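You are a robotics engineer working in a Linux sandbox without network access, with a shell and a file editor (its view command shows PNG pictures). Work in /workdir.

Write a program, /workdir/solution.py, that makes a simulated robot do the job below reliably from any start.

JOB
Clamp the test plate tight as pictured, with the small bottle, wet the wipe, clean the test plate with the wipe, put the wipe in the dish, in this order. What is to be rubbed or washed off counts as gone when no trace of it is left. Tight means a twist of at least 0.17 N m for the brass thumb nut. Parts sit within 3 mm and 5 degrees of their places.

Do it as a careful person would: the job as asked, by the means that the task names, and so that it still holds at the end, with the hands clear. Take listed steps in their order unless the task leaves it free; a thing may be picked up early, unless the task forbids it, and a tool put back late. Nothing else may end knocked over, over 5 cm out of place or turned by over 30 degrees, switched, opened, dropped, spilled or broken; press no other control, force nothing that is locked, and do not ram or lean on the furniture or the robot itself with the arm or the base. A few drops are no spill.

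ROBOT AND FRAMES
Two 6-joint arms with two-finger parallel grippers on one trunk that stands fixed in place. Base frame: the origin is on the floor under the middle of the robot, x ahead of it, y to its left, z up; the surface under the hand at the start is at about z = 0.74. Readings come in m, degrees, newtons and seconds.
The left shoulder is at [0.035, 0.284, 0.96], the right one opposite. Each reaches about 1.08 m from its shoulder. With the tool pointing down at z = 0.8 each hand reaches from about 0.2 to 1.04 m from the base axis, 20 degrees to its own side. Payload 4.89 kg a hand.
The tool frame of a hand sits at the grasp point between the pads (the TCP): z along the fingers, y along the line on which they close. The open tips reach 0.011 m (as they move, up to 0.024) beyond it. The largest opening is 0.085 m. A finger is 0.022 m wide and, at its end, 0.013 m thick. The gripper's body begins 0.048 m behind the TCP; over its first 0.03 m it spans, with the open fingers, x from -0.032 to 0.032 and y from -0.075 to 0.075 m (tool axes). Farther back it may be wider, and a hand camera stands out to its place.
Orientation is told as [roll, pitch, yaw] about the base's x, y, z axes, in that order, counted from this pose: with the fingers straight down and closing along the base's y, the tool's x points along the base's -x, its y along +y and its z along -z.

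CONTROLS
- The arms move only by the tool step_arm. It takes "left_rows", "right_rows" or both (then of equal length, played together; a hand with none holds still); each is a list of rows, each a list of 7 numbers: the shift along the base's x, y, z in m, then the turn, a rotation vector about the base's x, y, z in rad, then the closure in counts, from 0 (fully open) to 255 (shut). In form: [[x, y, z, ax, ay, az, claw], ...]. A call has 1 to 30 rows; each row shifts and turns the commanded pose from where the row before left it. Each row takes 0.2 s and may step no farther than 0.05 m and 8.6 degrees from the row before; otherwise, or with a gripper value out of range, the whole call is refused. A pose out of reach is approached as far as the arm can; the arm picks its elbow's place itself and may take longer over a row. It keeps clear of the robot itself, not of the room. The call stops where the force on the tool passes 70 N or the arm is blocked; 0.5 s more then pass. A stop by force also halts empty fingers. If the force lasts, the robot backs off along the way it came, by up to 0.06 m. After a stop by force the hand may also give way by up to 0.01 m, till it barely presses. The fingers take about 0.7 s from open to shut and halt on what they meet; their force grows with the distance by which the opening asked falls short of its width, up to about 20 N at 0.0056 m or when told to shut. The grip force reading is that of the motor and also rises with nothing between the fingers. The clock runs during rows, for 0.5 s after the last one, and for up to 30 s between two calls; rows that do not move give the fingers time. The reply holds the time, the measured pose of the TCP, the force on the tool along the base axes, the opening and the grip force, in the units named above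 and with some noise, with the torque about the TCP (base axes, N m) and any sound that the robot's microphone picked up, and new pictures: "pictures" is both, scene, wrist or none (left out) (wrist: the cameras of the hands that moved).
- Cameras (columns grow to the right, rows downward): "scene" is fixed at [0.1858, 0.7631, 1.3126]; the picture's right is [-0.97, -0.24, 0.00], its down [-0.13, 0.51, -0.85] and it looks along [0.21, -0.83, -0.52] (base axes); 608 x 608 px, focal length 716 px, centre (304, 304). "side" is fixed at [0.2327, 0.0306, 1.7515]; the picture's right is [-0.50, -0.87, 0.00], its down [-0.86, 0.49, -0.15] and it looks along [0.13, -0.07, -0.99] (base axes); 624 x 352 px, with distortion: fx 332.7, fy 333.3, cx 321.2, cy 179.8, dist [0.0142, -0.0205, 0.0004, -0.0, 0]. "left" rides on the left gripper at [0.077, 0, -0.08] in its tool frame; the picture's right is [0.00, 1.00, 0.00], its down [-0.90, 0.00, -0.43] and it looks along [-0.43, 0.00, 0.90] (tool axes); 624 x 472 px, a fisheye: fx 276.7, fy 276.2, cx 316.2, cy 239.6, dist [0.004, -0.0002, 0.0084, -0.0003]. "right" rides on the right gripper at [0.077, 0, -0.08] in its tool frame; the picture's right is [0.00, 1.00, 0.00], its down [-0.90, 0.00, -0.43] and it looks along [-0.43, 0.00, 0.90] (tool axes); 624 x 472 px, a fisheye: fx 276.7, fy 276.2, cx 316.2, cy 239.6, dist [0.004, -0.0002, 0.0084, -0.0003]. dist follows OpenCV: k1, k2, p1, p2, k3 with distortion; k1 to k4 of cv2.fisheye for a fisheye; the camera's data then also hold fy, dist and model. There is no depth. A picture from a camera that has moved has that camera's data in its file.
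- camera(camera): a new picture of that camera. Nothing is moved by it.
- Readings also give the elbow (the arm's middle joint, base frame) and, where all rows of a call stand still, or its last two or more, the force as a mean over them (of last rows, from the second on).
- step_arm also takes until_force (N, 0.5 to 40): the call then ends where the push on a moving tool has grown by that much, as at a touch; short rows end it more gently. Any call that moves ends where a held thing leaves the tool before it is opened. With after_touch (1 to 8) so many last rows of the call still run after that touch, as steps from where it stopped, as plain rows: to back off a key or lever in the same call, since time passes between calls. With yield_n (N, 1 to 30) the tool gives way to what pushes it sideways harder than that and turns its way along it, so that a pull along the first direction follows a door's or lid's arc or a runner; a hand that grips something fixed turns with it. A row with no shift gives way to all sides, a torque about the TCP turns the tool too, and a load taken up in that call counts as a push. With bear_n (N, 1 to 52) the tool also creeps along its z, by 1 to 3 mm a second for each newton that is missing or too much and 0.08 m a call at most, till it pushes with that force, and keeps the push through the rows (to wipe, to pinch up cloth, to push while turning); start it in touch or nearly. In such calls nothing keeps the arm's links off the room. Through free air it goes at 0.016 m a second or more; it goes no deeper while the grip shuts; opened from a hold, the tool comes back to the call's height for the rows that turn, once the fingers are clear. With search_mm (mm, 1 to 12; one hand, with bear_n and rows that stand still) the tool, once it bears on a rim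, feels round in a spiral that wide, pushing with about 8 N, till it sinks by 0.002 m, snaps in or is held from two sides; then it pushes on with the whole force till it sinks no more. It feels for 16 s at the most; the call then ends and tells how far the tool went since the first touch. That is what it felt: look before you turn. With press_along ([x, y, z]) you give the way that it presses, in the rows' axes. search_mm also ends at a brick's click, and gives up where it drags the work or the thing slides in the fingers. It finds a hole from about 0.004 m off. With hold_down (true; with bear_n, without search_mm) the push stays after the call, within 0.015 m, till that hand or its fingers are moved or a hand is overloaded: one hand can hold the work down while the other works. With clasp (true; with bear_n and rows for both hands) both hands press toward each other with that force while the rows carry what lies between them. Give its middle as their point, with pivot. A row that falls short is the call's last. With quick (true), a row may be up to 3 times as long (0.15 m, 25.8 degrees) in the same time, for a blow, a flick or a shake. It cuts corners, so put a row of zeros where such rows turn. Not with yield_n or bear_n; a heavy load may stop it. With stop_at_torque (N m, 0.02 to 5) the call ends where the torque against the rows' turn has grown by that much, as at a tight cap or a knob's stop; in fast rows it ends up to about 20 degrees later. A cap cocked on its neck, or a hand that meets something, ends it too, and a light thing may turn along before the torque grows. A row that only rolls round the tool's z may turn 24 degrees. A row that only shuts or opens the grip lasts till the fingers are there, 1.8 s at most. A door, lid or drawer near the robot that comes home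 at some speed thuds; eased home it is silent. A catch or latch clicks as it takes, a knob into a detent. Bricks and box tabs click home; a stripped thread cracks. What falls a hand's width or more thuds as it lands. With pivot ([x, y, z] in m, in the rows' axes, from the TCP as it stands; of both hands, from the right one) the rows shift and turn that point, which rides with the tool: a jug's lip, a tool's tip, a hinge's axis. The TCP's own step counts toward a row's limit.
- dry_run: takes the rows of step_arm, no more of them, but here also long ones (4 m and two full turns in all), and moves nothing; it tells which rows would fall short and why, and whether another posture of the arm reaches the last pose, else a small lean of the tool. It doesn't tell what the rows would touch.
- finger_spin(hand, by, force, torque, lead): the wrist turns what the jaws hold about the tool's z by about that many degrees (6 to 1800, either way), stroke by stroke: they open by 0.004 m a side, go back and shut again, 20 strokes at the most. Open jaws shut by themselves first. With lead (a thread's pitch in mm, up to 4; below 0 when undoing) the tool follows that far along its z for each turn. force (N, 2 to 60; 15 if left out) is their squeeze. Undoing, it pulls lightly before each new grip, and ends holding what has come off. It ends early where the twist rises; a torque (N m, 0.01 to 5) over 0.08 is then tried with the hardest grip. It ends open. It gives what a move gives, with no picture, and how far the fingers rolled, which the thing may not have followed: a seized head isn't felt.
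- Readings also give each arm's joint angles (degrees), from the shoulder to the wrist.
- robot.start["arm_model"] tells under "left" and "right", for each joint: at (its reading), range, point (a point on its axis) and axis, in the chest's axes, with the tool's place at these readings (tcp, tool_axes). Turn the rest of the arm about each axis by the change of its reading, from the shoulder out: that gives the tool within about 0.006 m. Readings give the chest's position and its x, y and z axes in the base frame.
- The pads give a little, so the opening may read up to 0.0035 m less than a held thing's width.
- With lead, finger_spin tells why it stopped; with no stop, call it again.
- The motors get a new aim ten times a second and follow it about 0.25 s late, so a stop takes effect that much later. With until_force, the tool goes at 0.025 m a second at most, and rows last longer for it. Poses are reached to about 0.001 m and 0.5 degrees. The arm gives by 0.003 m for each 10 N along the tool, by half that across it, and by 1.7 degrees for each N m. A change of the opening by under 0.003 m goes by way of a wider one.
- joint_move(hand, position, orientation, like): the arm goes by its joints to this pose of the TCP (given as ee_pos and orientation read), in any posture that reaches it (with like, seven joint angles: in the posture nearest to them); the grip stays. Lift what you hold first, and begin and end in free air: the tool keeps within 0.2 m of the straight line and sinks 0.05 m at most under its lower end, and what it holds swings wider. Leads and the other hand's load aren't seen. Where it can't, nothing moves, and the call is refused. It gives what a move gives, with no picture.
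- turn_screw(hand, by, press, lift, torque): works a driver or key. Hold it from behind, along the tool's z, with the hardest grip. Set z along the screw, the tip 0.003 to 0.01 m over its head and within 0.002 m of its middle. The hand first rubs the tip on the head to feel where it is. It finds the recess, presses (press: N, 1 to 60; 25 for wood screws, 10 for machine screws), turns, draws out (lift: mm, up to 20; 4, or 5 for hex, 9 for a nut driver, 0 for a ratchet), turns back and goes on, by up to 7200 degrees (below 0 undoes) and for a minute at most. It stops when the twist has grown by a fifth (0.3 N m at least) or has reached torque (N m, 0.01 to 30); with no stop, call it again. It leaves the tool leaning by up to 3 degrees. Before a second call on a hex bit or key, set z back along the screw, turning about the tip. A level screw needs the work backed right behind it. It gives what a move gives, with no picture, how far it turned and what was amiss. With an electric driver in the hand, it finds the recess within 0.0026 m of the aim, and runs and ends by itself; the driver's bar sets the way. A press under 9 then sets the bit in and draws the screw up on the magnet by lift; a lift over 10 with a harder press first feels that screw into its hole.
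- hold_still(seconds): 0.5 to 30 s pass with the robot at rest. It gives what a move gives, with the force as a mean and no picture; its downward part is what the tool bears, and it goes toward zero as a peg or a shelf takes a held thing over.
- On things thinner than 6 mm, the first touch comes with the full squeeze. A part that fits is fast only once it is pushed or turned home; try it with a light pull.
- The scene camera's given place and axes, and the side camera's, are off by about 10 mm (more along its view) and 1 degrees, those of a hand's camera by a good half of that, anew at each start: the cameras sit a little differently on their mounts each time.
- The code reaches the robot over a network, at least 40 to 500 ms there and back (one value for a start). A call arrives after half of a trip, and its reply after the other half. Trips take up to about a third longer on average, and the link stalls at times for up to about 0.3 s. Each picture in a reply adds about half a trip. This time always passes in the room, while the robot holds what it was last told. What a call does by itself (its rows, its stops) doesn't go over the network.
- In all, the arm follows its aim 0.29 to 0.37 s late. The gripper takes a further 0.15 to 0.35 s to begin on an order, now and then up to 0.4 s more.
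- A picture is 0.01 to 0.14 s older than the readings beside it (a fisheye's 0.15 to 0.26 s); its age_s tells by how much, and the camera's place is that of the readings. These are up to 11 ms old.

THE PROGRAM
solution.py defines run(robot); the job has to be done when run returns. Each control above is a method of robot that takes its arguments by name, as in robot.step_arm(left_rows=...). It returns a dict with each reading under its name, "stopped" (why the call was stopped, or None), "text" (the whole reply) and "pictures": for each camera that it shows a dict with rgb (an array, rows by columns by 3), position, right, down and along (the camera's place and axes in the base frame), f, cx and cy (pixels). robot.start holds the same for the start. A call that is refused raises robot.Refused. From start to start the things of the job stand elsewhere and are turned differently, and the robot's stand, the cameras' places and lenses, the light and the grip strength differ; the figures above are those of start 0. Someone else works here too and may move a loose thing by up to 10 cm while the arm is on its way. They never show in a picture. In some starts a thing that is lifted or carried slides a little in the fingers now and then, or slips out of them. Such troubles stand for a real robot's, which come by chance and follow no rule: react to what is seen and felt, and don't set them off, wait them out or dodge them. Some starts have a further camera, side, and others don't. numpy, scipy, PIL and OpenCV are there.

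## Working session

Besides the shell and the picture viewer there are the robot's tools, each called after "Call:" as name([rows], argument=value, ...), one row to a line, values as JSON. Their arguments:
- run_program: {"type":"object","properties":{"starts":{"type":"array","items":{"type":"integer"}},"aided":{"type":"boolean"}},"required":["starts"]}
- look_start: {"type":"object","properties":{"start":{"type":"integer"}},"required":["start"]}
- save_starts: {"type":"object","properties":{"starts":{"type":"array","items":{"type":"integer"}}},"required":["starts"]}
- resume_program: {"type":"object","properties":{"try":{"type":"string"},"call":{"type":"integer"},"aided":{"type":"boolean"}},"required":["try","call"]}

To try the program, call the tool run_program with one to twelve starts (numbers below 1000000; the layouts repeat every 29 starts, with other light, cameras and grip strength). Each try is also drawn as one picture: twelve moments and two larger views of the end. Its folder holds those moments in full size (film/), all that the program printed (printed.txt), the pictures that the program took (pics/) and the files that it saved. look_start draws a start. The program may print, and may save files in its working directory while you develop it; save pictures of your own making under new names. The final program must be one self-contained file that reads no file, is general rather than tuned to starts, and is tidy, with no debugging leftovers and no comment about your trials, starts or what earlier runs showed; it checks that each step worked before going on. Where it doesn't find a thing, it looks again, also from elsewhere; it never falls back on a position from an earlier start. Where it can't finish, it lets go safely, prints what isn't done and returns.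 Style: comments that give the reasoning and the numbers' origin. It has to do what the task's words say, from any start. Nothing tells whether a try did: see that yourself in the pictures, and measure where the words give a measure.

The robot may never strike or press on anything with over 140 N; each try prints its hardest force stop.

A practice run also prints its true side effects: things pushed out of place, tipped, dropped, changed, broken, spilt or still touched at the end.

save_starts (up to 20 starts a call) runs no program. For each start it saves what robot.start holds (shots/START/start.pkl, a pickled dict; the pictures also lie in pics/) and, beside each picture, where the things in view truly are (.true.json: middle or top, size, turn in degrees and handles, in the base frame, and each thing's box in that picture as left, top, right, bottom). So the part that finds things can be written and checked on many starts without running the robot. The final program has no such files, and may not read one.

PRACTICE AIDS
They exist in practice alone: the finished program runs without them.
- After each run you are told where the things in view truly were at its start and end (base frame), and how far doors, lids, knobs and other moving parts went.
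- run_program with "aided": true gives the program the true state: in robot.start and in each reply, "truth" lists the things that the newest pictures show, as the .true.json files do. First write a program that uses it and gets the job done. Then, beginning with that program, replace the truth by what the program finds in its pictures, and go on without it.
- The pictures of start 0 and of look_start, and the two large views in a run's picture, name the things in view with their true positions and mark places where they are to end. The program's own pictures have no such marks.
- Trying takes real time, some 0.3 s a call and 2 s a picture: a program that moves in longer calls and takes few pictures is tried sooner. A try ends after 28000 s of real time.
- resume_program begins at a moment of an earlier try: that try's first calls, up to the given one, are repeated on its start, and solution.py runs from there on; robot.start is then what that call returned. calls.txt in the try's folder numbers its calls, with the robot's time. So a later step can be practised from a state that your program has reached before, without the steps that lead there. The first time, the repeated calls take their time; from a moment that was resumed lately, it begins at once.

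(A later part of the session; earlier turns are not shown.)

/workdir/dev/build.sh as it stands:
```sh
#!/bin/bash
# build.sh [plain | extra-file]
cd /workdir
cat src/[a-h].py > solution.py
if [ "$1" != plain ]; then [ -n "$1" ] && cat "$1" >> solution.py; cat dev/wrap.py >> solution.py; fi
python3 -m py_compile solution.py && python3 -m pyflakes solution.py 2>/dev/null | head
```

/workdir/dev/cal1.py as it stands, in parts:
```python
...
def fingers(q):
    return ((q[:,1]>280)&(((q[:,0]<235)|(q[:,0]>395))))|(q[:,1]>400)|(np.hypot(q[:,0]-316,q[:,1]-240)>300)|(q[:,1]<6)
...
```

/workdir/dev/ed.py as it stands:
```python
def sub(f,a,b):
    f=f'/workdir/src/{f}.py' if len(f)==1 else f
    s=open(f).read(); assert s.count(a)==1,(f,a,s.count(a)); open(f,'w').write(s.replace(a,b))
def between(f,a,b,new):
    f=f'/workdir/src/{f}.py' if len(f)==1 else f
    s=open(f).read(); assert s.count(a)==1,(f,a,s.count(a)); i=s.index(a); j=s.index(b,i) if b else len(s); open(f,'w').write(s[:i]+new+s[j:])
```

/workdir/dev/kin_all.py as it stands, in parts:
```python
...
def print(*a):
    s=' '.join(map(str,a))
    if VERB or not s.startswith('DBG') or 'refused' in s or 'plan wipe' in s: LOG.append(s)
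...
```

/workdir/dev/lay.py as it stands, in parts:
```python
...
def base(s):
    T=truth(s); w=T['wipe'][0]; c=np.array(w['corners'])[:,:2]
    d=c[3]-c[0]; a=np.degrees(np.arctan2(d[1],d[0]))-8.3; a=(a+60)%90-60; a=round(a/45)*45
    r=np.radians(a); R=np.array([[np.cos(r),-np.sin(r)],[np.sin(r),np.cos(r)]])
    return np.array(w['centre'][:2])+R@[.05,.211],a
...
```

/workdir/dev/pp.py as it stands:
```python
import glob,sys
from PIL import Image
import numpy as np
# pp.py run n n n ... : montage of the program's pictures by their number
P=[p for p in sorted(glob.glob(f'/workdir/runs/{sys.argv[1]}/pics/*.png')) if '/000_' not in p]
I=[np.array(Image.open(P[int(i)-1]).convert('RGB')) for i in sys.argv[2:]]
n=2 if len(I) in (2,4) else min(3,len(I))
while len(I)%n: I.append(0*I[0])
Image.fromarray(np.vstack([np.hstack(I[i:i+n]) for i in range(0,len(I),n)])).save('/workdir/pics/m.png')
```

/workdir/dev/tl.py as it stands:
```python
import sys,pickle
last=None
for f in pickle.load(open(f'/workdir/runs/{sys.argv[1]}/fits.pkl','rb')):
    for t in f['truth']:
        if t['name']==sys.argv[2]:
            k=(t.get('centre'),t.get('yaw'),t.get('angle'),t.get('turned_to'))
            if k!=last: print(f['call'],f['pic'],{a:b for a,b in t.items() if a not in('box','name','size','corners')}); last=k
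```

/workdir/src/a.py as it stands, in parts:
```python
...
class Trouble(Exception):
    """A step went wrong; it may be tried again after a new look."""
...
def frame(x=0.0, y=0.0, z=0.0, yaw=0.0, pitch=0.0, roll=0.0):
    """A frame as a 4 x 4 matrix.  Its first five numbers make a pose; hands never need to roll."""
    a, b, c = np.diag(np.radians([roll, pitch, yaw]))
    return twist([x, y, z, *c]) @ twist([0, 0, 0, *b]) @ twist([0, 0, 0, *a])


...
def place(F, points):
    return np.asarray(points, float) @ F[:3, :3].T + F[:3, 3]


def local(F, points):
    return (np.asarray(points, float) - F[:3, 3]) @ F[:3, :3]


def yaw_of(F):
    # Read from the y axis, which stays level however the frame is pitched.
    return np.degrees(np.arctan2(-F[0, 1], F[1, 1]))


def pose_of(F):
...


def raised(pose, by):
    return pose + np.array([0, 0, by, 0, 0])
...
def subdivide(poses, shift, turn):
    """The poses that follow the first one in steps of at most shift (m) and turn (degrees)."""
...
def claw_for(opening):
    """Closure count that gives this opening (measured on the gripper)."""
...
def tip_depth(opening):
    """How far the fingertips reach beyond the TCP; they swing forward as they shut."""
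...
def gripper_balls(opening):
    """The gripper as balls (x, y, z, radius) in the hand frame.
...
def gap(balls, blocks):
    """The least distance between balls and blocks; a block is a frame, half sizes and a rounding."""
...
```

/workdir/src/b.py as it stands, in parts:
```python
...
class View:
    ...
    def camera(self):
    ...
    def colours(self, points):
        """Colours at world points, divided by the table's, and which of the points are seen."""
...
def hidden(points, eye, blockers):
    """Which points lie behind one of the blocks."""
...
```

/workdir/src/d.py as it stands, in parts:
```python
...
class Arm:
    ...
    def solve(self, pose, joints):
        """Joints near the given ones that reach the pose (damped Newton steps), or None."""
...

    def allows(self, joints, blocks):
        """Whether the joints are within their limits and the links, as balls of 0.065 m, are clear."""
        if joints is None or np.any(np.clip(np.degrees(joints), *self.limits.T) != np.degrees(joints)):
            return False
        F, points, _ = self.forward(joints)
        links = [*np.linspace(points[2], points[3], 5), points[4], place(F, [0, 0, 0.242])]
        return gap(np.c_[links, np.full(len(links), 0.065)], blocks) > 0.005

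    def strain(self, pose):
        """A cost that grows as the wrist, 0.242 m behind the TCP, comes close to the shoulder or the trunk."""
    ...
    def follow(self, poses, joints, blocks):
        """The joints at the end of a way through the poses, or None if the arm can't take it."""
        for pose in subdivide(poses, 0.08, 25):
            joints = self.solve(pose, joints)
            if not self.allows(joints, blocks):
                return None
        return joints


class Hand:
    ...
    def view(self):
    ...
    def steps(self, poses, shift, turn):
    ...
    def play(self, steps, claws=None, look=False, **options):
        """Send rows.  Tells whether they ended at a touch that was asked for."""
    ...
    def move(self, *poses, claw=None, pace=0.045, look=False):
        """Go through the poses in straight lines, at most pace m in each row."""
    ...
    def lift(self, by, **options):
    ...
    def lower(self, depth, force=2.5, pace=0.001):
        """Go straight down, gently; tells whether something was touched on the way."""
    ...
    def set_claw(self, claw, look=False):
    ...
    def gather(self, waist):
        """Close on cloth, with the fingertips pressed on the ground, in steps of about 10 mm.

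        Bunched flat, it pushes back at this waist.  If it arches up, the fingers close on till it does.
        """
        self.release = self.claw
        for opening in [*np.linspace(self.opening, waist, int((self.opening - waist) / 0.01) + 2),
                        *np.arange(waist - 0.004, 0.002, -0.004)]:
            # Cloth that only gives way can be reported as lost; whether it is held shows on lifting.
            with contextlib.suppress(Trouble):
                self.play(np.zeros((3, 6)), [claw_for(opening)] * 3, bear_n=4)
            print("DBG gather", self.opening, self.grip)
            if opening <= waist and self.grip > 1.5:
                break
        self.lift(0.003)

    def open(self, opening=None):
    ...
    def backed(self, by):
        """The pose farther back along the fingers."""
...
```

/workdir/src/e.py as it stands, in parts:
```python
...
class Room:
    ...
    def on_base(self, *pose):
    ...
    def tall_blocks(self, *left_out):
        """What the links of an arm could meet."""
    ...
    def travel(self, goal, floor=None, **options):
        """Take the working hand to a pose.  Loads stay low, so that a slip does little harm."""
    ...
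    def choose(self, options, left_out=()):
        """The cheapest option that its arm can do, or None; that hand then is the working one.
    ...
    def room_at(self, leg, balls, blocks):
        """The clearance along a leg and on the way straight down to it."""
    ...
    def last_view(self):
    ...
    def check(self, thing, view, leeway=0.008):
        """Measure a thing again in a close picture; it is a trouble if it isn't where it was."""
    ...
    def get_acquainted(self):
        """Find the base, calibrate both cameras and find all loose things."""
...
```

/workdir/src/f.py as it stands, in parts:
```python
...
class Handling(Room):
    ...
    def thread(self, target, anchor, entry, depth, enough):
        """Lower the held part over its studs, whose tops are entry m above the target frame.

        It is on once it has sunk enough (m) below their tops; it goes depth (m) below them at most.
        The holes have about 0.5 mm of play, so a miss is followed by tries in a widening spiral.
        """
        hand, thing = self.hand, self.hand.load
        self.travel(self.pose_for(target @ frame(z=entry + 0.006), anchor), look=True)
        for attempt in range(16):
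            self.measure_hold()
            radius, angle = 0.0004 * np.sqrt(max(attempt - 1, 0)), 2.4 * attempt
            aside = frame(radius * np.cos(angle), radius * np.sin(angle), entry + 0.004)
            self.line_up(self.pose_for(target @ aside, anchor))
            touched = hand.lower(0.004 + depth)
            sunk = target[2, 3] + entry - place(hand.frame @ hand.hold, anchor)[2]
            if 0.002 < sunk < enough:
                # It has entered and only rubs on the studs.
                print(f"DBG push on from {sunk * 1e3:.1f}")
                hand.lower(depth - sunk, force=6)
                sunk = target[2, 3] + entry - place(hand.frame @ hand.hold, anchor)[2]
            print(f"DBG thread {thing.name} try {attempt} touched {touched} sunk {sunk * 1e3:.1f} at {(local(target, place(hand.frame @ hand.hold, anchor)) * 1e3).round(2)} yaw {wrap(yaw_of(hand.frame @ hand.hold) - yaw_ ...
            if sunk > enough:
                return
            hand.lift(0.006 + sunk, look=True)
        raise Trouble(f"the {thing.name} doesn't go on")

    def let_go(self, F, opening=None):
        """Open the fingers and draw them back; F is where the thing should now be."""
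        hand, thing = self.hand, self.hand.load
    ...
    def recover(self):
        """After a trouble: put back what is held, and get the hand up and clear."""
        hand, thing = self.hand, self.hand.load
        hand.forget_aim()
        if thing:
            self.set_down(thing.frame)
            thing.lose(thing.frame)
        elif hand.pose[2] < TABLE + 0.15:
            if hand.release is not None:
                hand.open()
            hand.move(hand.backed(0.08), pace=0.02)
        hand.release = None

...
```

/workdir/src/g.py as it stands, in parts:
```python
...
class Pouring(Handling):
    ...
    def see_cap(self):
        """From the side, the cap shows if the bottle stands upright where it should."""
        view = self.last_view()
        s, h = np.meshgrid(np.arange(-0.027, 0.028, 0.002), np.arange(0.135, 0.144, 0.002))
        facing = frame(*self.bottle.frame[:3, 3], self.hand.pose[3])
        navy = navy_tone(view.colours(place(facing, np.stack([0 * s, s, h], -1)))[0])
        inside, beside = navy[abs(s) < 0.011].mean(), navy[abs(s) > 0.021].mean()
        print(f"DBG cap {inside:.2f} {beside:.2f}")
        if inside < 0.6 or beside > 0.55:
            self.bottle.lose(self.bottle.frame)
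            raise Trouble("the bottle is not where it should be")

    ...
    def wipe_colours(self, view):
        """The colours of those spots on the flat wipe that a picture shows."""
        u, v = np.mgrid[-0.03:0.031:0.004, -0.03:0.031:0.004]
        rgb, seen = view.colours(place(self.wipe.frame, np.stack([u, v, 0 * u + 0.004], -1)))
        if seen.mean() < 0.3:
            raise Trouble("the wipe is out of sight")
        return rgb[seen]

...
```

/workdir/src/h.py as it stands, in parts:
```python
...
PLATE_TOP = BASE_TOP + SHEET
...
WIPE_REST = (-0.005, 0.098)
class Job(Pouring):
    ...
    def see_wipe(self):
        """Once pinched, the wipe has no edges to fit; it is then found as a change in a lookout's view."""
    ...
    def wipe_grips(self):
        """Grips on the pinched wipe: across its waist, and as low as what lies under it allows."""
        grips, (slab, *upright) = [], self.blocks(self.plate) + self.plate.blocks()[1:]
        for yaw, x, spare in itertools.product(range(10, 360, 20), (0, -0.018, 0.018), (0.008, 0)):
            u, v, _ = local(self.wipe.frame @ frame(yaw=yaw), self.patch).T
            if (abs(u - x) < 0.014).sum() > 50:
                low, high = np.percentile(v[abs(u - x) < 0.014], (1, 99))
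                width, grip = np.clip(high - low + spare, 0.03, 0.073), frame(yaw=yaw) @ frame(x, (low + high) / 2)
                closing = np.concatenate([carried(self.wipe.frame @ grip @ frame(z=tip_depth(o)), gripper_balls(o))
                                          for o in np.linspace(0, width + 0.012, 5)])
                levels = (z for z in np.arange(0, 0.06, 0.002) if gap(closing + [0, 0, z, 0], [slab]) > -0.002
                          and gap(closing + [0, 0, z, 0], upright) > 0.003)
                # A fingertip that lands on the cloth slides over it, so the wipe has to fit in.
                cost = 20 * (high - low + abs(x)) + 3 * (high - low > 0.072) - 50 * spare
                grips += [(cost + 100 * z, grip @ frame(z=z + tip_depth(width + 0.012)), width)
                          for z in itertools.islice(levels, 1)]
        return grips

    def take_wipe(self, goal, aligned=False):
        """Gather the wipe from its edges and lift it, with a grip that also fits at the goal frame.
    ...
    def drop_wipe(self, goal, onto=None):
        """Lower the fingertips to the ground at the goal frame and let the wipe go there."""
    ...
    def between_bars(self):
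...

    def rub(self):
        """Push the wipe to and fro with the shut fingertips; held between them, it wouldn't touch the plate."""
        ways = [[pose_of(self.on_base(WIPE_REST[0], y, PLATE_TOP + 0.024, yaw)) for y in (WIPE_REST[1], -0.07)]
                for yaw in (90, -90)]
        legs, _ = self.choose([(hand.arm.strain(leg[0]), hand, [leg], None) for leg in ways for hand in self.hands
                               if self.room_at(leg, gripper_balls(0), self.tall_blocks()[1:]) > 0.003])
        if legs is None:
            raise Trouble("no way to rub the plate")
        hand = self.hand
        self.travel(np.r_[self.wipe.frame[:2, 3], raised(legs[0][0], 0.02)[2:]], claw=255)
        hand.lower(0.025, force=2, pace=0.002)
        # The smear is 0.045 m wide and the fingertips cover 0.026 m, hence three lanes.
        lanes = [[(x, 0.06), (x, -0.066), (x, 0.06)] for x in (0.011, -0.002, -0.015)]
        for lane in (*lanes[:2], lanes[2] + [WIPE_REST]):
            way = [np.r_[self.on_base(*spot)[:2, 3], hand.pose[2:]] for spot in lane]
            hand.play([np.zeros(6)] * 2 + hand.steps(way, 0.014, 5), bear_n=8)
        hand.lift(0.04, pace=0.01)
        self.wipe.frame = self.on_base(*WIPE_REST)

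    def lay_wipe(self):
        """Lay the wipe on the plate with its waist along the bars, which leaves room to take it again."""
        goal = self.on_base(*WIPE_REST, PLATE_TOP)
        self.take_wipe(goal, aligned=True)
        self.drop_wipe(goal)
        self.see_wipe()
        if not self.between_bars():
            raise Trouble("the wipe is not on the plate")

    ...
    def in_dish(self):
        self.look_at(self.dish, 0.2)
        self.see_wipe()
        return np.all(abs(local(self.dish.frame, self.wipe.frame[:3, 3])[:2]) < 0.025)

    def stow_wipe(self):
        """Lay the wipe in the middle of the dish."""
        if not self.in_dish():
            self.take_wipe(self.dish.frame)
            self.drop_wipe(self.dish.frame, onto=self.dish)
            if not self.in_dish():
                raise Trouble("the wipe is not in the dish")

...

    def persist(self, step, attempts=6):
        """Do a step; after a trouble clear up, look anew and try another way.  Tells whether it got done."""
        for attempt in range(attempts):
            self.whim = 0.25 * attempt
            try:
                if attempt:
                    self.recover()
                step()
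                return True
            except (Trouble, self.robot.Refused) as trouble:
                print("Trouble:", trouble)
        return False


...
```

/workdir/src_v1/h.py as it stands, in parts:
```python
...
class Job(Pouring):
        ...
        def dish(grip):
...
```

```bash
cd /workdir; python3 - <<'E'
exec(open('/workdir/dev/ed.py').read())
# A: cap
sub('g',"""        inside, beside = navy[abs(s) < 0.011].mean(), navy[abs(s) > 0.021].mean()
""","""        # The lid may show on one side of it.
        inside, beside = navy[abs(s) < 0.011].mean(), min(navy[s > 0.021].mean(), navy[s < -0.021].mean())
""")
# B: recover, limits
sub('f',"""            hand.move(hand.backed(0.08), pace=0.02)
        hand.release = None""","""            if hand.arm.follow([hand.pose, hand.backed(0.08)], hand.joints, []) is not None:
                with contextlib.suppress(Trouble):
                    hand.move(hand.backed(0.08), pace=0.02)
        hand.release = None""")
sub('d','''    def allows(self, joints, blocks):
        """Whether the joints are within their limits and the links, as balls of 0.065 m, are clear."""
        if joints is None or np.any(np.clip(np.degrees(joints), *self.limits.T) != np.degrees(joints)):
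            return False
''','''    def excess(self, joints):
        """How far each joint is beyond its limits."""
        return abs(np.clip(np.degrees(joints), *self.limits.T) - np.degrees(joints))

    def allows(self, joints, blocks, excess=0.0):
        """Whether the joints are within their limits and the links, as balls of 0.065 m, are clear."""
        if joints is None or np.any(self.excess(joints) > excess):
            return False
''')
sub('d',"""        for pose in subdivide(poses, 0.08, 25):
            joints = self.solve(pose, joints)
            if not self.allows(joints, blocks):
""","""        excess = 1.5 * self.excess(joints)  # a joint that has strayed must be let back
        for pose in subdivide(poses, 0.08, 25):
            joints = self.solve(pose, joints)
            if not self.allows(joints, blocks, excess):
""")
# C
sub('h',"attempts=6","attempts=10")
sub('h',"self.whim = 0.25 * attempt","self.whim = min(0.25 * attempt, 1.25)")
# D
sub('f',"""            if sunk > enough:
                return
            hand.lift(0.006 + sunk, look=True)
""","""            if sunk > enough:
                return
            if not thing.period:
                # An early touch tells what a picture can't: the nut has slid down in the fingers.
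                hand.hold[2, 3] += sunk
            hand.lift(0.006 + max(sunk, 0), look=True)
""")
# E
sub('d',"self.grip > 1.5:","self.grip > 2.2:")
between('h','    def rub(self):','    def lay_wipe(','''    def slide_wipe(self, ground, start, strokes, force):
        """Press the shut fingertips on the wipe and take it along.

        The start and the strokes, each a list of spots, are given as x and y in the ground frame.
        """
        spots = [start, *itertools.chain(*strokes)]
        ways = [[pose_of(ground @ frame(*spot, tip_depth(0), yaw)) for spot in spots] for yaw in (90, -90)]
        legs, _ = self.choose([(hand.arm.strain(leg[0]), hand, [leg], None) for leg in ways for hand in self.hands
                               if self.room_at(leg, gripper_balls(0), self.tall_blocks()[1:]) > 0.003])
        if legs is None:
            raise Trouble("no way to slide the wipe")
        hand = self.hand
        self.travel(raised(legs[0][0], 0.03), claw=255)
        hand.lower(0.035, force=2, pace=0.002)
        for stroke in strokes:
            way = [np.r_[place(ground, [*spot, 0])[:2], hand.pose[2:]] for spot in stroke]
            hand.play([np.zeros(6)] * 2 + hand.steps(way, 0.014, 5), bear_n=force)
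        hand.lift(0.04, pace=0.01)
        self.wipe.frame = ground @ frame(*spots[-1])

    def nudge_wipe(self, hollow):
        """Slide a wipe that leans on a bar or a wall to the middle of the hollow, if enough of it lies there."""
        offset, room = local(hollow, self.wipe.frame[:3, 3])[:2], np.array([0.028, 0.024])
        start = np.clip(offset, -room, room)
        if self.wipe in self.things or np.hypot(*(offset - start)) > 0.025:
            return False
        self.slide_wipe(hollow, start, [[np.clip(start - offset, -room, room)]], 3)
        return True

    def rub(self):
        """Push the wipe to and fro over the plate; held between the fingers, it wouldn't touch it."""
        # The smear is 0.045 m wide and the fingertips cover 0.026 m, hence three lanes.
        lanes = [[(x, 0.06), (x, -0.066), (x, 0.06)] for x in (0.011, -0.002, -0.015)]
        start = local(self.base.frame, self.wipe.frame[:3, 3])[:2]
        self.slide_wipe(self.on_base(0, 0, PLATE_TOP), start, [*lanes[:2], lanes[2] + [WIPE_REST]], 8)

''')
sub('h',"""        self.take_wipe(goal, aligned=True)
        self.drop_wipe(goal)
""","""        y = np.clip(local(self.base.frame, self.wipe.frame[:3, 3])[1], -0.09, WIPE_REST[1])
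        if not self.nudge_wipe(self.on_base(WIPE_REST[0], y, PLATE_TOP)):
            self.take_wipe(goal, aligned=True)
            self.drop_wipe(goal)
""")
sub('h',"""        if not self.in_dish():
            self.take_wipe(self.dish.frame)
            self.drop_wipe(self.dish.frame, onto=self.dish)
""","""        if not self.in_dish():
            if not self.nudge_wipe(self.dish.frame):
                self.take_wipe(self.dish.frame)
                self.drop_wipe(self.dish.frame, onto=self.dish)
""")
sub('h',"[:2]) < 0.025)","[:2]) < (0.022, 0.018))")
sub('h',"""                levels = (z for z in np.arange(0, 0.06, 0.002) if gap(closing + [0, 0, z, 0], [slab]) > -0.002
                          and gap(closing + [0, 0, z, 0], upright) > 0.003)
""","""                levels = (z for z in (0, PLATE_TOP) if gap(closing + [0, 0, z, 0], [slab]) > -0.002
                          and gap(closing + [0, 0, z, 0], upright) > 0.003)
""")
E
cat > dev/x_drop.py <<'E'


def run(robot):
    job = Job(robot)
    job.get_acquainted()
    job.strength = {16: 0, 7: 26, 13: 21.6}.get(START, 0)
    h = job.hand
    h.set_claw(255); h.play([np.zeros(6)] * 3); print("strength", h.grip); job.strength = h.grip; h.set_claw(0)
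    job.persist(job.wet_wipe)
    def drop(goal, wide):
        hand = job.hand
        job.travel(np.r_[goal[:3, 3] + [0, 0, 0.055], hand.pose[3:]], pace=0.02, look=True); t('over')
        hand.lower(0.04, force=2); hand.lift(0.0015, look=True); t('down')
        job.wipe.frame = goal
        hand.load = None
        hand.set_claw(claw_for(wide), look=True); t('open')
        hand.lift(0.02, pace=0.012, look=True); t('up2')
        hand.lift(0.02, pace=0.012, look=True); t('up4')
        hand.release = None
    def t(s):
        for x in SPY.truth:
            if x['name'] == 'wipe': print(s, (local(job.hand.frame, x['centre'])[:2] * 1e3).round(), x['centre'][2], x['top_z'], 'tips', round(job.hand.frame[2, 3] - tip_depth(job.hand.opening), 4))
    B = job.on_base(0, 0.03, PLATE_TOP)
    for k, wide in enumerate((0.045, 0.045, 0.056, 0.056, 0.056, 0.056)):
        goal = (job.dish.frame, B)[k % 2]
        def step():
            job.see_wipe()
            job.take_wipe(goal); print('held', job.hand.opening, job.hand.grip); drop(goal, wide)
        job.persist(step, 2)
    job.see_wipe()
START = 16
E
dev/build.sh dev/x_drop.py; grep -h "hold nut" runs/050_start16/dbg.txt | head -1
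```

```text
[84 p32 202s] DBG hold nut q=0.94 reach 0.003 [  0.3  -0.2 -29.9] [-179.98   -0.2 ] roll -0.10 op 0.0244 f 19.7
```

Call:
run_program(starts=[16,13], aided=true)

```text
start 16: the program ran to its end; ended at 1114 s after 502 calls; force stops 0; side effects: none; picture: runs/051_start16/film.png
truly, at the start (base frame, m): test plate middle [0.732, 0.214, 0.749], turned 138.0 degrees; head clamp bar middle [0.827, 0.116, 0.746], turned -133.0 degrees; tail clamp bar middle [0.873, 0.088, 0.747], turned -129.0 degrees; brass thumb nut middle [0.488, -0.17, 0.747], turned -143.0 degrees; brass thumb nut middle [0.74, -0.054, 0.747], turned 134.0 degrees; small bottle middle [0.447, -0.218, 0.813], turned 163.0 degrees; wipe middle [0.383, -0.115, 0.743]; waste top [0.634, -0.213, 0.744], turned -148.0 degrees; small bottle flip lid middle [0.439, -0.248, 0.902], turned to 130.0 degrees (shut 0.0, open 140.0); small bottle cap middle [0.447, -0.218, 0.88], turned 163.0 degrees; dish middle [0.634, -0.213, 0.751], turned -148.0 degrees; leaflet middle [0.836, -0.304, 0.873], turned -129.0 degrees; scrap tray middle [0.96, 0.32, 0.757], turned -135.0 degrees
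truly, at the end (base frame, m): test plate middle [0.732, 0.214, 0.749], turned 138.0 degrees; head clamp bar middle [0.827, 0.116, 0.746], turned -133.0 degrees; tail clamp bar middle [0.873, 0.088, 0.747], turned -129.0 degrees; brass thumb nut middle [0.487, -0.17, 0.747], turned -144.0 degrees; brass thumb nut middle [0.74, -0.054, 0.747], turned 134.0 degrees; small bottle middle [0.494, -0.169, 0.779], turned 82.0 degrees; wipe middle [0.378, -0.116, 0.743]; waste top [0.634, -0.213, 0.744], turned -148.0 degrees; small bottle cap middle [0.56, -0.179, 0.779], turned 82.0 degrees; small bottle flip lid middle [0.577, -0.212, 0.786], turned to 127.4 degrees (shut 0.0, open 140.0); dish middle [0.634, -0.213, 0.751], turned -148.0 degrees; light switch rocker middle [0.69, -0.648, 1.143], turned to 7.0 degrees (shut -7.0, open 7.0); leaflet middle [0.836, -0.304, 0.873], turned -129.0 degrees
truly, parts that move: small bottle flip lid turns from 0 (shut) to 140 (open) degrees: 130 at the start, 127.4 to 130.5 on the way, 127.4 at the end; light switch rocker turns from -7 (shut) to 7 (open) degrees: 7 at the start, 7 to 7 on the way, 7 at the end
[38 107s] strength 10.8
[57 156s] Trouble: the wipe is not under the bottle
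[78 205s] Trouble: the wipe is not under the bottle
[100 258s] Trouble: the wipe is not under the bottle
[124 318s] Trouble: the wipe is not under the bottle
[145 366s] Trouble: the wipe is not under the bottle
[168 430s] Trouble: the wipe is not under the bottle
[192 497s] Trouble: the wipe is not under the bottle
[213 547s] Trouble: the wipe is not under the bottle
[234 598s] Trouble: the wipe is not under the bottle
[257 664s] Trouble: the wipe is not under the bottle
[263 675s] Trouble: the wipe is not where it was
[292 741s] Trouble: the bottle is not to be seen
[313 778s] Trouble: the bottle is not to be seen
[334 816s] Trouble: the bottle is not to be seen
[355 852s] Trouble: the bottle is not to be seen
[376 891s] Trouble: the bottle is not to be seen
[397 928s] Trouble: the bottle is not to be seen
[418 966s] Trouble: the bottle is not to be seen
[439 1002s] Trouble: the bottle is not to be seen
[460 1040s] Trouble: the bottle is not to be seen
[481 1076s] Trouble: the bottle is not to be seen
[502 1114s] Trouble: the bottle is not to be seen

start 13: the program ran to its end; ended at 491 s after 194 calls; force stops 0; side effects: none; picture: runs/051_start13/film.png
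truly, at the start (base frame, m): test plate middle [0.437, 0.221, 0.749], turned -91.0 degrees; head clamp bar middle [0.555, 0.261, 0.746], turned -97.0 degrees; tail clamp bar middle [0.644, 0.185, 0.747], turned -72.0 degrees; brass thumb nut middle [0.641, 0.039, 0.747], turned 179.0 degrees; brass thumb nut middle [0.584, -0.053, 0.747], turned -96.0 degrees; small bottle middle [0.586, -0.286, 0.813], turned -124.0 degrees; wipe middle [0.402, -0.26, 0.743]; waste top [0.626, -0.164, 0.744], turned -96.0 degrees; small bottle flip lid middle [0.612, -0.303, 0.902], turned to 130.0 degrees (shut 0.0, open 140.0); small bottle cap middle [0.586, -0.286, 0.88], turned -124.0 degrees; dish middle [0.626, -0.164, 0.751], turned -96.0 degrees; keeper cap middle [0.502, 0.59, 0.874], turned -90.0 degrees; scrap tray middle [0.502, 0.455, 0.757], turned -90.0 degrees; leaflet middle [0.84, 0.085, 0.873], turned -87.0 degrees; light switch rocker middle [0.996, -0.42, 1.143], turned to 7.0 degrees (shut -7.0, open 7.0); gum pipe middle [0.502, 0.695, 0.853], turned -90.0 degrees
truly, at the end (base frame, m): test plate middle [0.437, 0.221, 0.749], turned -91.0 degrees; head clamp bar middle [0.555, 0.261, 0.746], turned -97.0 degrees; tail clamp bar middle [0.644, 0.185, 0.747], turned -72.0 degrees; brass thumb nut middle [0.641, 0.039, 0.747], turned 179.0 degrees; brass thumb nut middle [0.584, -0.053, 0.747], turned -96.0 degrees; small bottle middle [0.587, -0.286, 0.813], turned -125.0 degrees; wipe middle [0.457, -0.02, 0.759]; waste top [0.627, -0.165, 0.744], turned -96.0 degrees; small bottle cap middle [0.587, -0.286, 0.88], turned -125.0 degrees; small bottle flip lid middle [0.612, -0.304, 0.902], turned to 130.1 degrees (shut 0.0, open 140.0); dish middle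 [0.627, -0.165, 0.751], turned -96.0 degrees; leaflet middle [0.84, 0.085, 0.873], turned -87.0 degrees
truly, parts that move: small bottle flip lid turns from 0 (shut) to 140 (open) degrees: 130 at the start, 130 to 130.1 on the way, 130.1 at the end; light switch rocker turns from -7 (shut) to 7 (open) degrees: 7 at the start, 7 to 7 on the way, 7 at the end
[38 109s] strength 18.0
[91 239s] held 0.0225 3.6
[92 244s] over [ 0. -0.] 0.774 0.779 tips 0.7715
[94 252s] down [1. 0.] 0.748 0.753 tips 0.7456
[95 254s] open [-0.  0.] 0.746 0.749 tips 0.7478
[96 256s] up2 [-0.  0.] 0.746 0.749 tips 0.7668
[97 258s] up4 [-1.  1.] 0.746 0.749 tips 0.7885
[110 284s] held 0.0206 4.5
[111 288s] over [-1. -0.] 0.791 0.804 tips 0.7885
[114 298s] down [-2. -1.] 0.76 0.773 tips 0.7572
[115 300s] open [-1.  0.] 0.758 0.763 tips 0.7594
[116 302s] up2 [-2.  0.] 0.758 0.763 tips 0.7787
[117 304s] up4 [-1. -1.] 0.758 0.763 tips 0.7988
[129 331s] held 0.0201 3.3
[130 336s] over [-0.  0.] 0.775 0.787 tips 0.7724
[132 344s] down [1. 0.] 0.749 0.761 tips 0.7455
[133 346s] open [1. 0.] 0.747 0.752 tips 0.7497
[134 348s] up2 [1. 1.] 0.747 0.752 tips 0.7692
[135 350s] up4 [1. 0.] 0.747 0.752 tips 0.7898
[148 376s] held 0.0196 2.7
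[149 381s] over [ 3. -0.] 0.79 0.801 tips 0.7872
[152 390s] down [2. 0.] 0.76 0.772 tips 0.7572
[153 393s] open [2. 0.] 0.759 0.765 tips 0.7612
[154 394s] up2 [3. 0.] 0.759 0.765 tips 0.7812
[155 396s] up4 [ 2. -0.] 0.759 0.765 tips 0.8019
[167 423s] held 0.0189 3.5
[168 428s] over [ 0. -0.] 0.774 0.786 tips 0.7713
[170 436s] down [ 0. -1.] 0.749 0.761 tips 0.7461
[171 438s] open [-0. -1.] 0.747 0.753 tips 0.7503
[172 440s] up2 [-0. -1.] 0.747 0.753 tips 0.7698
[173 442s] up4 [-1. -0.] 0.747 0.753 tips 0.7894
[186 468s] held 0.0204 1.9
[187 472s] over [5. 0.] 0.791 0.804 tips 0.7884
[190 482s] down [4. 1.] 0.76 0.773 tips 0.7572
[191 484s] open [ 4. -0.] 0.759 0.765 tips 0.7612
[192 486s] up2 [ 5. -1.] 0.759 0.765 tips 0.7812
[193 488s] up4 [ 4. -2.] 0.759 0.765 tips 0.8016
```

```bash
cd /workdir; grep -n "cover\|plan bottle\|grasp" runs/051_start16/dbg.txt | cut -c1-200 | head -12; awk -F'[[ ]' '$2>=245 && $2<=295' runs/051_start16/dbg.txt | cut -c1-200 | head -30; python3 dev/tl.py 051_start16 "small bottle" | tail -4;  grep "cover\|plan bottle" runs/050_start16/dbg.txt | cut -c1-200
```

```text
19:[47 p21 134s] DBG plan bottle right [  0.509  -0.26    0.868 145.928 -60.   ] [  0.396  -0.161   0.9   105.    -60.   ] [  0.451  -0.221   0.828 145.928 -60.   ]
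25:[54 p22 150s] DBG grasp 118 0.0493 10.0
26:[57 p23 156s] DBG cover 0.7071894 253
31:[68 p26 175s] DBG plan bottle right [  0.512  -0.253   0.868 149.953 -60.   ] [  0.396  -0.161   0.9   105.    -60.   ] [  0.452  -0.219   0.828 149.953 -60.   ]
37:[75 p27 199s] DBG grasp 118 0.0493 10.2
38:[78 p28 205s] DBG cover 0.7455146 251
43:[89 p31 224s] DBG plan bottle right [  0.509  -0.259   0.868 145.953 -60.   ] [  0.396  -0.161   0.9   105.    -60.   ] [  0.442  -0.231   0.828 145.953 -60.   ]
50:[97 p32 252s] DBG grasp 120 0.0491 11.3
51:[100 p33 258s] DBG cover 0.72117984 255
56:[112 p36 283s] DBG plan bottle right [  0.5    -0.27    0.868 134.953 -60.   ] [  0.396  -0.161   0.9   105.    -60.   ] [  0.452  -0.221   0.828 134.953 -60.   ]
63:[121 p37 313s] DBG grasp 120 0.0489 10.0
64:[124 p38 318s] DBG cover 0.72623134 252
[245 p66 629s] DBG check wipe q=0.97 moved [ 0.1 -0.2  0. ] -0.09
[246 p66 629s] DBG plan bottle right [  0.502  -0.276   0.868 130.953 -60.   ] [  0.396  -0.161   0.9   105.    -60.   ] [  0.457  -0.223   0.828 130.953 -60.   ]
[247 p67 646s] DBG cap 0.97 0.00
[250 p67 652s] DBG squeeze 112 3.5 10.8
[251 p67 654s] DBG squeeze 114 3.4 10.8
[252 p67 655s] DBG squeeze 116 7.9 10.8
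[253 p67 657s] DBG squeeze 118 7.8 10.8
[254 p67 658s] DBG squeeze 120 9.6 10.8
[254 p67 658s] DBG grasp 120 0.0492 9.6
[257 p68 664s] DBG cover 0.79620945 253
[257 p68 664s] Trouble: the wipe is not under the bottle
[258 p68 664s] DBG plan wipe right pick [  0.383  -0.115   0.752 -37.162  -0.   ] put [  0.383  -0.115   0.97  -37.162   0.   ] open 0.085
[263 p71 675s] DBG check wipe q=0.00 moved [0. 0. 0.] 0.00
[263 p71 675s] DBG find wipe merit 0.45 None
[263 p71 675s] Trouble: the wipe is not where it was
[269 p72 695s] DBG find bottle merit 0.00 None
[271 p73 699s] DBG find wipe merit 0.91 [  0.3781  -0.1161   0.74   -26.9139  -0.    ]
[281 p78 719s] DBG find bottle merit 0.00 None
[292 p83 741s] DBG find bottle merit 0.00 None
[292 p83 741s] Trouble: the bottle is not to be seen
152 44 {'centre': [0.449, -0.22, 0.813], 'yaw': 163.0, 'tilt': 0, 'foot_top_z': [0.74, 0.886]}
174 49 {'centre': [0.452, -0.221, 0.813], 'yaw': 163.0, 'tilt': 0, 'foot_top_z': [0.74, 0.886]}
241 64 {'centre': [0.453, -0.221, 0.813], 'yaw': 163.0, 'tilt': 0, 'foot_top_z': [0.74, 0.886]}
263 71 {'centre': [0.494, -0.169, 0.779], 'yaw': 82.0, 'tilt': 90, 'foot_top_z': [0.749, 0.809]}
[101 p37 390s] DBG plan bottle left [   0.511   -0.182    0.868 -150.184  -60.   ] [   0.503   -0.29     0.828 -150.184  -60.   ]
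[110 p40 416s] DBG plan bottle left [  0.448  -0.144   0.868 -90.184 -60.   ] [  0.526  -0.257   0.828 -90.184 -60.   ]
[183 p59 716s] DBG plan bottle left [  0.479  -0.206   0.868 -49.184 -60.   ] [   0.407   -0.073    0.91  -120.     -60.   ] [  0.445  -0.215   0.828 -49.184 -60.   ]
[193 p61 745s] DBG cover 1.0 256
```

```bash
cd /workdir; python3 dev/pp.py 051_start16 23 28
```

```text
(no output)
```

View /workdir/pics/m.png

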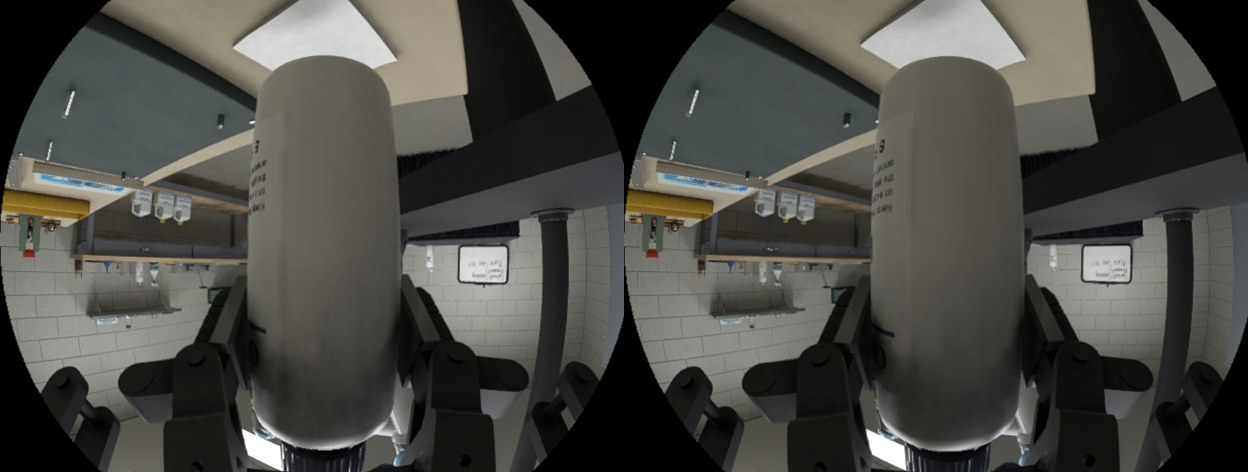

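```bash
cd /workdir; python3 - <<'E'
exec(open('/workdir/dev/ed.py').read())
sub('g',"""        rgb, seen = view.colours(place(self.wipe.frame, np.stack([u, v, 0 * u + 0.004], -1)))
        if seen.mean() < 0.3:
""","""        hand, spots = self.hand, place(self.wipe.frame, np.stack([u, v, 0 * u + 0.004], -1))
        rgb, seen = view.colours(spots)
        if hand.load:
            body = frame(*(hand.frame @ hand.hold)[:3, 3], hand.pose[3]) @ frame(z=0.06), (0.025, 0.023, 0.06), 0
            seen &= ~hidden(spots.reshape(-1, 3), view.camera[:3, 3], [body]).reshape(seen.shape)
        if seen.mean() < 0.2:
""")
s=open('/workdir/dev/x_drop.py').read()
s=s.replace("""    job.strength = {16: 0, 7: 26, 13: 21.6}.get(START, 0)
    h = job.hand
    h.set_claw(255); h.play([np.zeros(6)] * 3); print("strength", h.grip); job.strength = h.grip; h.set_claw(0)
    job.persist(job.wet_wipe)
""","""    job.strength = 19.7 if abs(yaw_of(job.base.frame)) > 20 else 26
    if not job.persist(job.wet_wipe, 2): return job.recover()
""")
open('/workdir/dev/x_drop.py','w').write(s)
E
dev/build.sh dev/x_drop.py; grep -v "plan wipe\|Not sure" dev/kin.txt | cut -c1-150
```

```text
0 plate:r15 head:r1 nutL:r3 nutR:r3 tail:r2 wet:r15 clean:l5 stow:l6 back:l0 park:l0 rows 2266 shift [24. 19.]
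1 plate:r1 head:r1 nutL:r2 nutR:r10 tail:r2 wet:r14 clean:r4 stow:r7 back:r0 park:r0 rows 1082 shift [0. 0.]
       shifted bottle [90.  0.  0.]
2 plate:r2 head:r2 nutL:r10 nutR:r2 tail:r2 wet:r8 clean:l3 stow:l5 back:l0 park:l0 rows 1056 shift [0. 0.]
       shifted bottle [ 17. -58.   0.]
3 plate:r1 head:r1 nutL:r2 nutR:r2 tail:r1 wet:r10 clean:l3 stow:l5 back:l0 park:l0 rows 1089 shift [0. 0.]
4 plate:r1 head:r1 nutL:r10 nutR:r1 tail:r2 wet:r10 clean:l4 stow:l6 back:l0 park:l0 rows 1094 shift [0. 0.]
       close to tall 0.001 travel
       shifted bottle [ 35. -49.   0.]
5 plate:r18 head:r1 nutL:r2 nutR:r7 tail:r2 wet:r13 clean:r4 stow:r6 back:r0 park:r0 rows 3001 shift [0. 0.]
       shifted bottle [29. -8.  0.]
6 plate:r2 head:r2 nutL:r2 nutR:l4 tail:l2 wet:l18 clean:l6 stow:l7 back:l0 park:l0 rows 951 shift [0. 0.]
7 plate:r1 head:r2 nutL:r1 nutR:r12 tail:r3 wet:r10 clean:r5 stow:r8 back:r0 park:r0 rows 1067 shift [29. -8.]
       shifted bottle [185. -75.   0.]
8 plate:r2 head:r1 nutL:r3 nutR:r3 tail:r2 wet:r15 clean:l6 stow:l11 back:l0 park:l0 rows 909 shift [15.  0.]
9 plate:r2 head:r3 nutL:r4 nutR:r4 tail:r4 wet:r24 clean:l4 stow:l6 back:l0 park:l0 rows 915 shift [0. 0.]
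10 plate:r1 head:r1 nutL:r2 nutR:r2 tail:r2 wet:r14 clean:r6 stow:r12 back:r0 park:r0 rows 927 shift [0. 0.]
11 plate:r32 head:r1 nutL:r2 nutR:r2 tail:r2 wet:r16 clean:l4 stow:l7 back:l0 park:l0 rows 5068 shift [0. 0.]
12 plate:r1 head:r1 nutL:r2 nutR:r10 tail:r2 wet:r12 clean:r3 stow:r5 back:r0 park:r0 rows 1091 shift [0. 0.]
       close to tall -0.004 pick
       shifted bottle [ 58. -17.   0.]
13 plate:r1 head:r1 nutL:r2 nutR:r2 tail:r2 wet:r11 clean:r3 stow:r5 back:r0 park:r0 rows 889 shift [0. 0.]
14 plate:l1 head:l1 nutL:l2 nutR:l3 tail:l2 wet:l10 clean:l4 stow:l7 back:l0 park:l0 rows 1020 shift [-13.   7.]
15 plate:r14 head:r1 nutL:r2 nutR:r2 tail:r1 wet:r10 clean:l3 stow:l6 back:l0 park:l0 rows 2633 shift [0. 0.]
16 plate:r2 head:l1 nutL:l2 nutR:l9 tail:l2 wet:l12 clean:l4 stow:l8 back:l0 park:l0 rows 1111 shift [0. 0.]
       shifted bottle [ 52. -73.   0.]
17 plate:r6 head:r1 nutL:r2 nutR:r2 tail:r2 wet:r13 clean:l4 stow:l6 back:l0 park:l0 rows 1654 shift [0. 0.]
18 plate:r1 head:r1 nutL:r3 nutR:r2 tail:r2 wet:r14 clean:r4 stow:r6 back:r0 park:r0 rows 930 shift [0. 0.]
19 plate:r1 head:r1 nutL:r2 nutR:l2 tail:l2 wet:l11 clean:l4 stow:l7 back:l0 park:l0 rows 985 shift [15.  0.]
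20 plate:r2 head:l1 nutL:l3 nutR:l3 tail:l2 wet:l13 clean:l5 stow:l10 back:l0 park:l0 rows 1082 shift [0. 0.]
21 plate:l1 head:l1 nutL:l3 nutR:l2 tail:l2 wet:l14 clean:l4 stow:l7 back:l0 park:l0 rows 1031 shift [0. 0.]
22 plate:r2 head:r3 nutL:r2 nutR:r2 tail:r2 wet:r14 clean:r5 stow:r7 back:r0 park:r0 rows 993 shift [30.  0.]
23 plate:r2 head:r2 nutL:r3 nutR:r2 tail:r2 wet:r11 clean:l3 stow:l5 back:l0 park:l0 rows 906 shift [15.  0.]
24 plate:r1 head:r1 nutL:r12 nutR:r3 tail:r2 wet:r13 clean:l5 stow:l7 back:l0 park:l0 rows 1088 shift [0. 0.]
       shifted bottle [  8. 120.   0.]
25 plate:r9 head:r1 nutL:r12 nutR:r2 tail:r3 wet:r10 clean:r4 stow:r5 back:r0 park:r0 rows 1187 shift [30.  0.]
       shifted bottle [ 17. -24.   0.]
26 plate:r1 head:r1 nutL:r3 nutR:r3 tail:r3 wet:r9 clean:r3 stow:r5 back:r0 park:r0 rows 1054 shift [15.  0.]
27 plate:r1 head:l1 nutL:l2 nutR:r2 tail:l2 wet:l9 clean:l3 stow:l6 back:l0 park:l0 rows 1174 shift [0. 0.]
28 plate:l1 head:l1 nutL:l2 nutR:r12 tail:r2 wet:r12 clean:r3 stow:r6 back:r0 park:r0 rows 1050 shift [0. 0.]
       shifted bottle [-29.  -6.   0.]
```

Call:
run_program(starts=[16,7], aided=true)

```text
start 16: the program ran to its end; ended at 270 s after 108 calls; force stops 0; side effects: none; picture: runs/052_start16/film.png
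truly, at the start (base frame, m): test plate middle [0.732, 0.214, 0.749], turned 138.0 degrees; head clamp bar middle [0.827, 0.116, 0.746], turned -133.0 degrees; tail clamp bar middle [0.873, 0.088, 0.747], turned -129.0 degrees; brass thumb nut middle [0.488, -0.17, 0.747], turned -143.0 degrees; brass thumb nut middle [0.74, -0.054, 0.747], turned 134.0 degrees; small bottle middle [0.447, -0.218, 0.813], turned 163.0 degrees; wipe middle [0.383, -0.115, 0.743]; waste top [0.634, -0.213, 0.744], turned -148.0 degrees; small bottle flip lid middle [0.439, -0.248, 0.902], turned to 130.0 degrees (shut 0.0, open 140.0); small bottle cap middle [0.447, -0.218, 0.88], turned 163.0 degrees; dish middle [0.634, -0.213, 0.751], turned -148.0 degrees; leaflet middle [0.836, -0.304, 0.873], turned -129.0 degrees; scrap tray middle [0.96, 0.32, 0.757], turned -135.0 degrees
truly, at the end (base frame, m): test plate middle [0.732, 0.214, 0.749], turned 138.0 degrees; head clamp bar middle [0.827, 0.116, 0.746], turned -133.0 degrees; tail clamp bar middle [0.873, 0.088, 0.747], turned -129.0 degrees; brass thumb nut middle [0.488, -0.17, 0.747], turned -143.0 degrees; brass thumb nut middle [0.74, -0.054, 0.747], turned 134.0 degrees; small bottle middle [0.447, -0.219, 0.813], turned 164.0 degrees; wipe middle [0.621, -0.224, 0.747]; waste top [0.634, -0.213, 0.744], turned -148.0 degrees; small bottle cap middle [0.447, -0.219, 0.88], turned 164.0 degrees; small bottle flip lid middle [0.439, -0.248, 0.902], turned to 130.0 degrees (shut 0.0, open 140.0); light switch rocker middle [0.69, -0.648, 1.143], turned to 7.0 degrees (shut -7.0, open 7.0); dish middle [0.634, -0.213, 0.751], turned -148.0 degrees; leaflet middle [0.836, -0.304, 0.873], turned -129.0 degrees
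truly, parts that move: small bottle flip lid turns from 0 (shut) to 140 (open) degrees: 130 at the start, 130 to 130 on the way, 130 at the end; light switch rocker turns from -7 (shut) to 7 (open) degrees: 7 at the start, 7 to 7 on the way, 7 at the end
[91 224s] held 0.0071 2.6
[92 231s] over [-1. -1.] 0.789 0.81 tips 0.7721
[94 239s] down [-0. -0.] 0.763 0.783 tips 0.7456
[95 241s] open [-0. -0.] 0.763 0.778 tips 0.7478
[96 243s] up2 [-1. -5.] 0.774 0.787 tips 0.7677
[97 245s] up4 [-1. -6.] 0.793 0.807 tips 0.7874
[98 248s] Trouble: no way to take the wipe
[99 250s] Trouble: no way to take the wipe
[100 252s] Trouble: no way to take the wipe
[101 254s] Trouble: no way to take the wipe
[102 257s] Trouble: no way to take the wipe
[103 259s] Trouble: no way to take the wipe
[104 261s] Trouble: no way to take the wipe
[105 263s] Trouble: no way to take the wipe
[106 265s] Trouble: no way to take the wipe
[107 267s] Trouble: no way to take the wipe

start 7: the program ran to its end; ended at 363 s after 132 calls; force stops 0; side effects: none; picture: runs/052_start7/film.png
truly, at the start (base frame, m): test plate middle [0.449, 0.211, 0.749], turned -90.0 degrees; head clamp bar middle [0.558, 0.27, 0.746], turned -92.0 degrees; tail clamp bar middle [0.652, 0.139, 0.747], turned -93.0 degrees; brass thumb nut middle [0.512, -0.315, 0.747], turned 61.0 degrees; brass thumb nut middle [0.571, 0.069, 0.747], turned -158.0 degrees; small bottle middle [0.481, -0.232, 0.813], turned 159.0 degrees; wipe middle [0.402, -0.26, 0.743]; waste top [0.658, -0.19, 0.744], turned -171.0 degrees; small bottle flip lid middle [0.47, -0.261, 0.902], turned to 130.0 degrees (shut 0.0, open 140.0); small bottle cap middle [0.481, -0.232, 0.88], turned 159.0 degrees; dish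 middle [0.658, -0.19, 0.751], turned -171.0 degrees; leaflet middle [0.818, 0.116, 0.873], turned -86.0 degrees; scrap tray middle [0.502, 0.455, 0.757], turned -90.0 degrees; keeper cap middle [0.502, 0.59, 0.874], turned -90.0 degrees
truly, at the end (base frame, m): test plate middle [0.449, 0.211, 0.749], turned -90.0 degrees; head clamp bar middle [0.558, 0.27, 0.746], turned -92.0 degrees; tail clamp bar middle [0.652, 0.139, 0.747], turned -93.0 degrees; brass thumb nut middle [0.512, -0.315, 0.747], turned 61.0 degrees; brass thumb nut middle [0.571, 0.069, 0.747], turned -158.0 degrees; small bottle middle [0.51, -0.234, 0.813], turned 158.0 degrees; wipe middle [0.657, -0.193, 0.747]; waste top [0.658, -0.19, 0.744], turned -171.0 degrees; small bottle cap middle [0.51, -0.234, 0.88], turned 158.0 degrees; small bottle flip lid middle [0.499, -0.263, 0.902], turned to 130.1 degrees (shut 0.0, open 140.0); dish middle [0.658, -0.19, 0.751], turned -171.0 degrees
truly, parts that move: small bottle flip lid turns from 0 (shut) to 140 (open) degrees: 130 at the start, 130 to 130.1 on the way, 130.1 at the end
[89 226s] held 0.0207 3.5
[91 234s] over [ 1. -0.] 0.773 0.789 tips 0.7697
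[93 242s] down [ 0. -1.] 0.748 0.765 tips 0.7449
[94 244s] open [-0.  0.] 0.747 0.753 tips 0.747
[95 246s] up2 [1. 0.] 0.747 0.753 tips 0.7679
[96 247s] up4 [-1.  0.] 0.747 0.753 tips 0.7878
[100 260s] Trouble: the fingers met something beside the wipe
[105 276s] Trouble: the fingers met something beside the wipe
[109 290s] Trouble: the fingers met something beside the wipe
[111 297s] Trouble: no way to take the wipe
[115 309s] Trouble: the fingers met something beside the wipe
[117 316s] Trouble: no way to take the wipe
[121 327s] Trouble: the fingers met something beside the wipe
[126 342s] Trouble: the fingers met something beside the wipe
[127 346s] Trouble: no way to take the wipe
[131 358s] Trouble: the fingers met something beside the wipe
```

```bash
cd /workdir; python3 - <<'E'
exec(open('/workdir/dev/ed.py').read())
between('h','    def drop_wipe(','    def between_bars(','''    def drop_wipe(self, goal, onto=None):
        """Lower the fingertips to the ground at the goal frame and let the wipe go; onto is checked first."""
        hand = self.hand
        self.travel(np.r_[goal[:3, 3] + [0, 0, 0.055], hand.pose[3:]], pace=0.02, look=bool(onto))
        if onto:
            self.check(onto, self.last_view())
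        hand.lower(0.04, force=2)
        hand.lift(0.0015)
        self.wipe.frame = goal
        hand.open(0.05)
        # An arched wipe stays sprung between the fingers till they are wider than it is, and
        # for that there is room only above the bars and the dish's rim.
        hand.lift(0.017, pace=0.008)
        hand.open(0.085)
        hand.lift(0.03, pace=0.01)

''')
E
dev/build.sh
```

```text
(no output)
```

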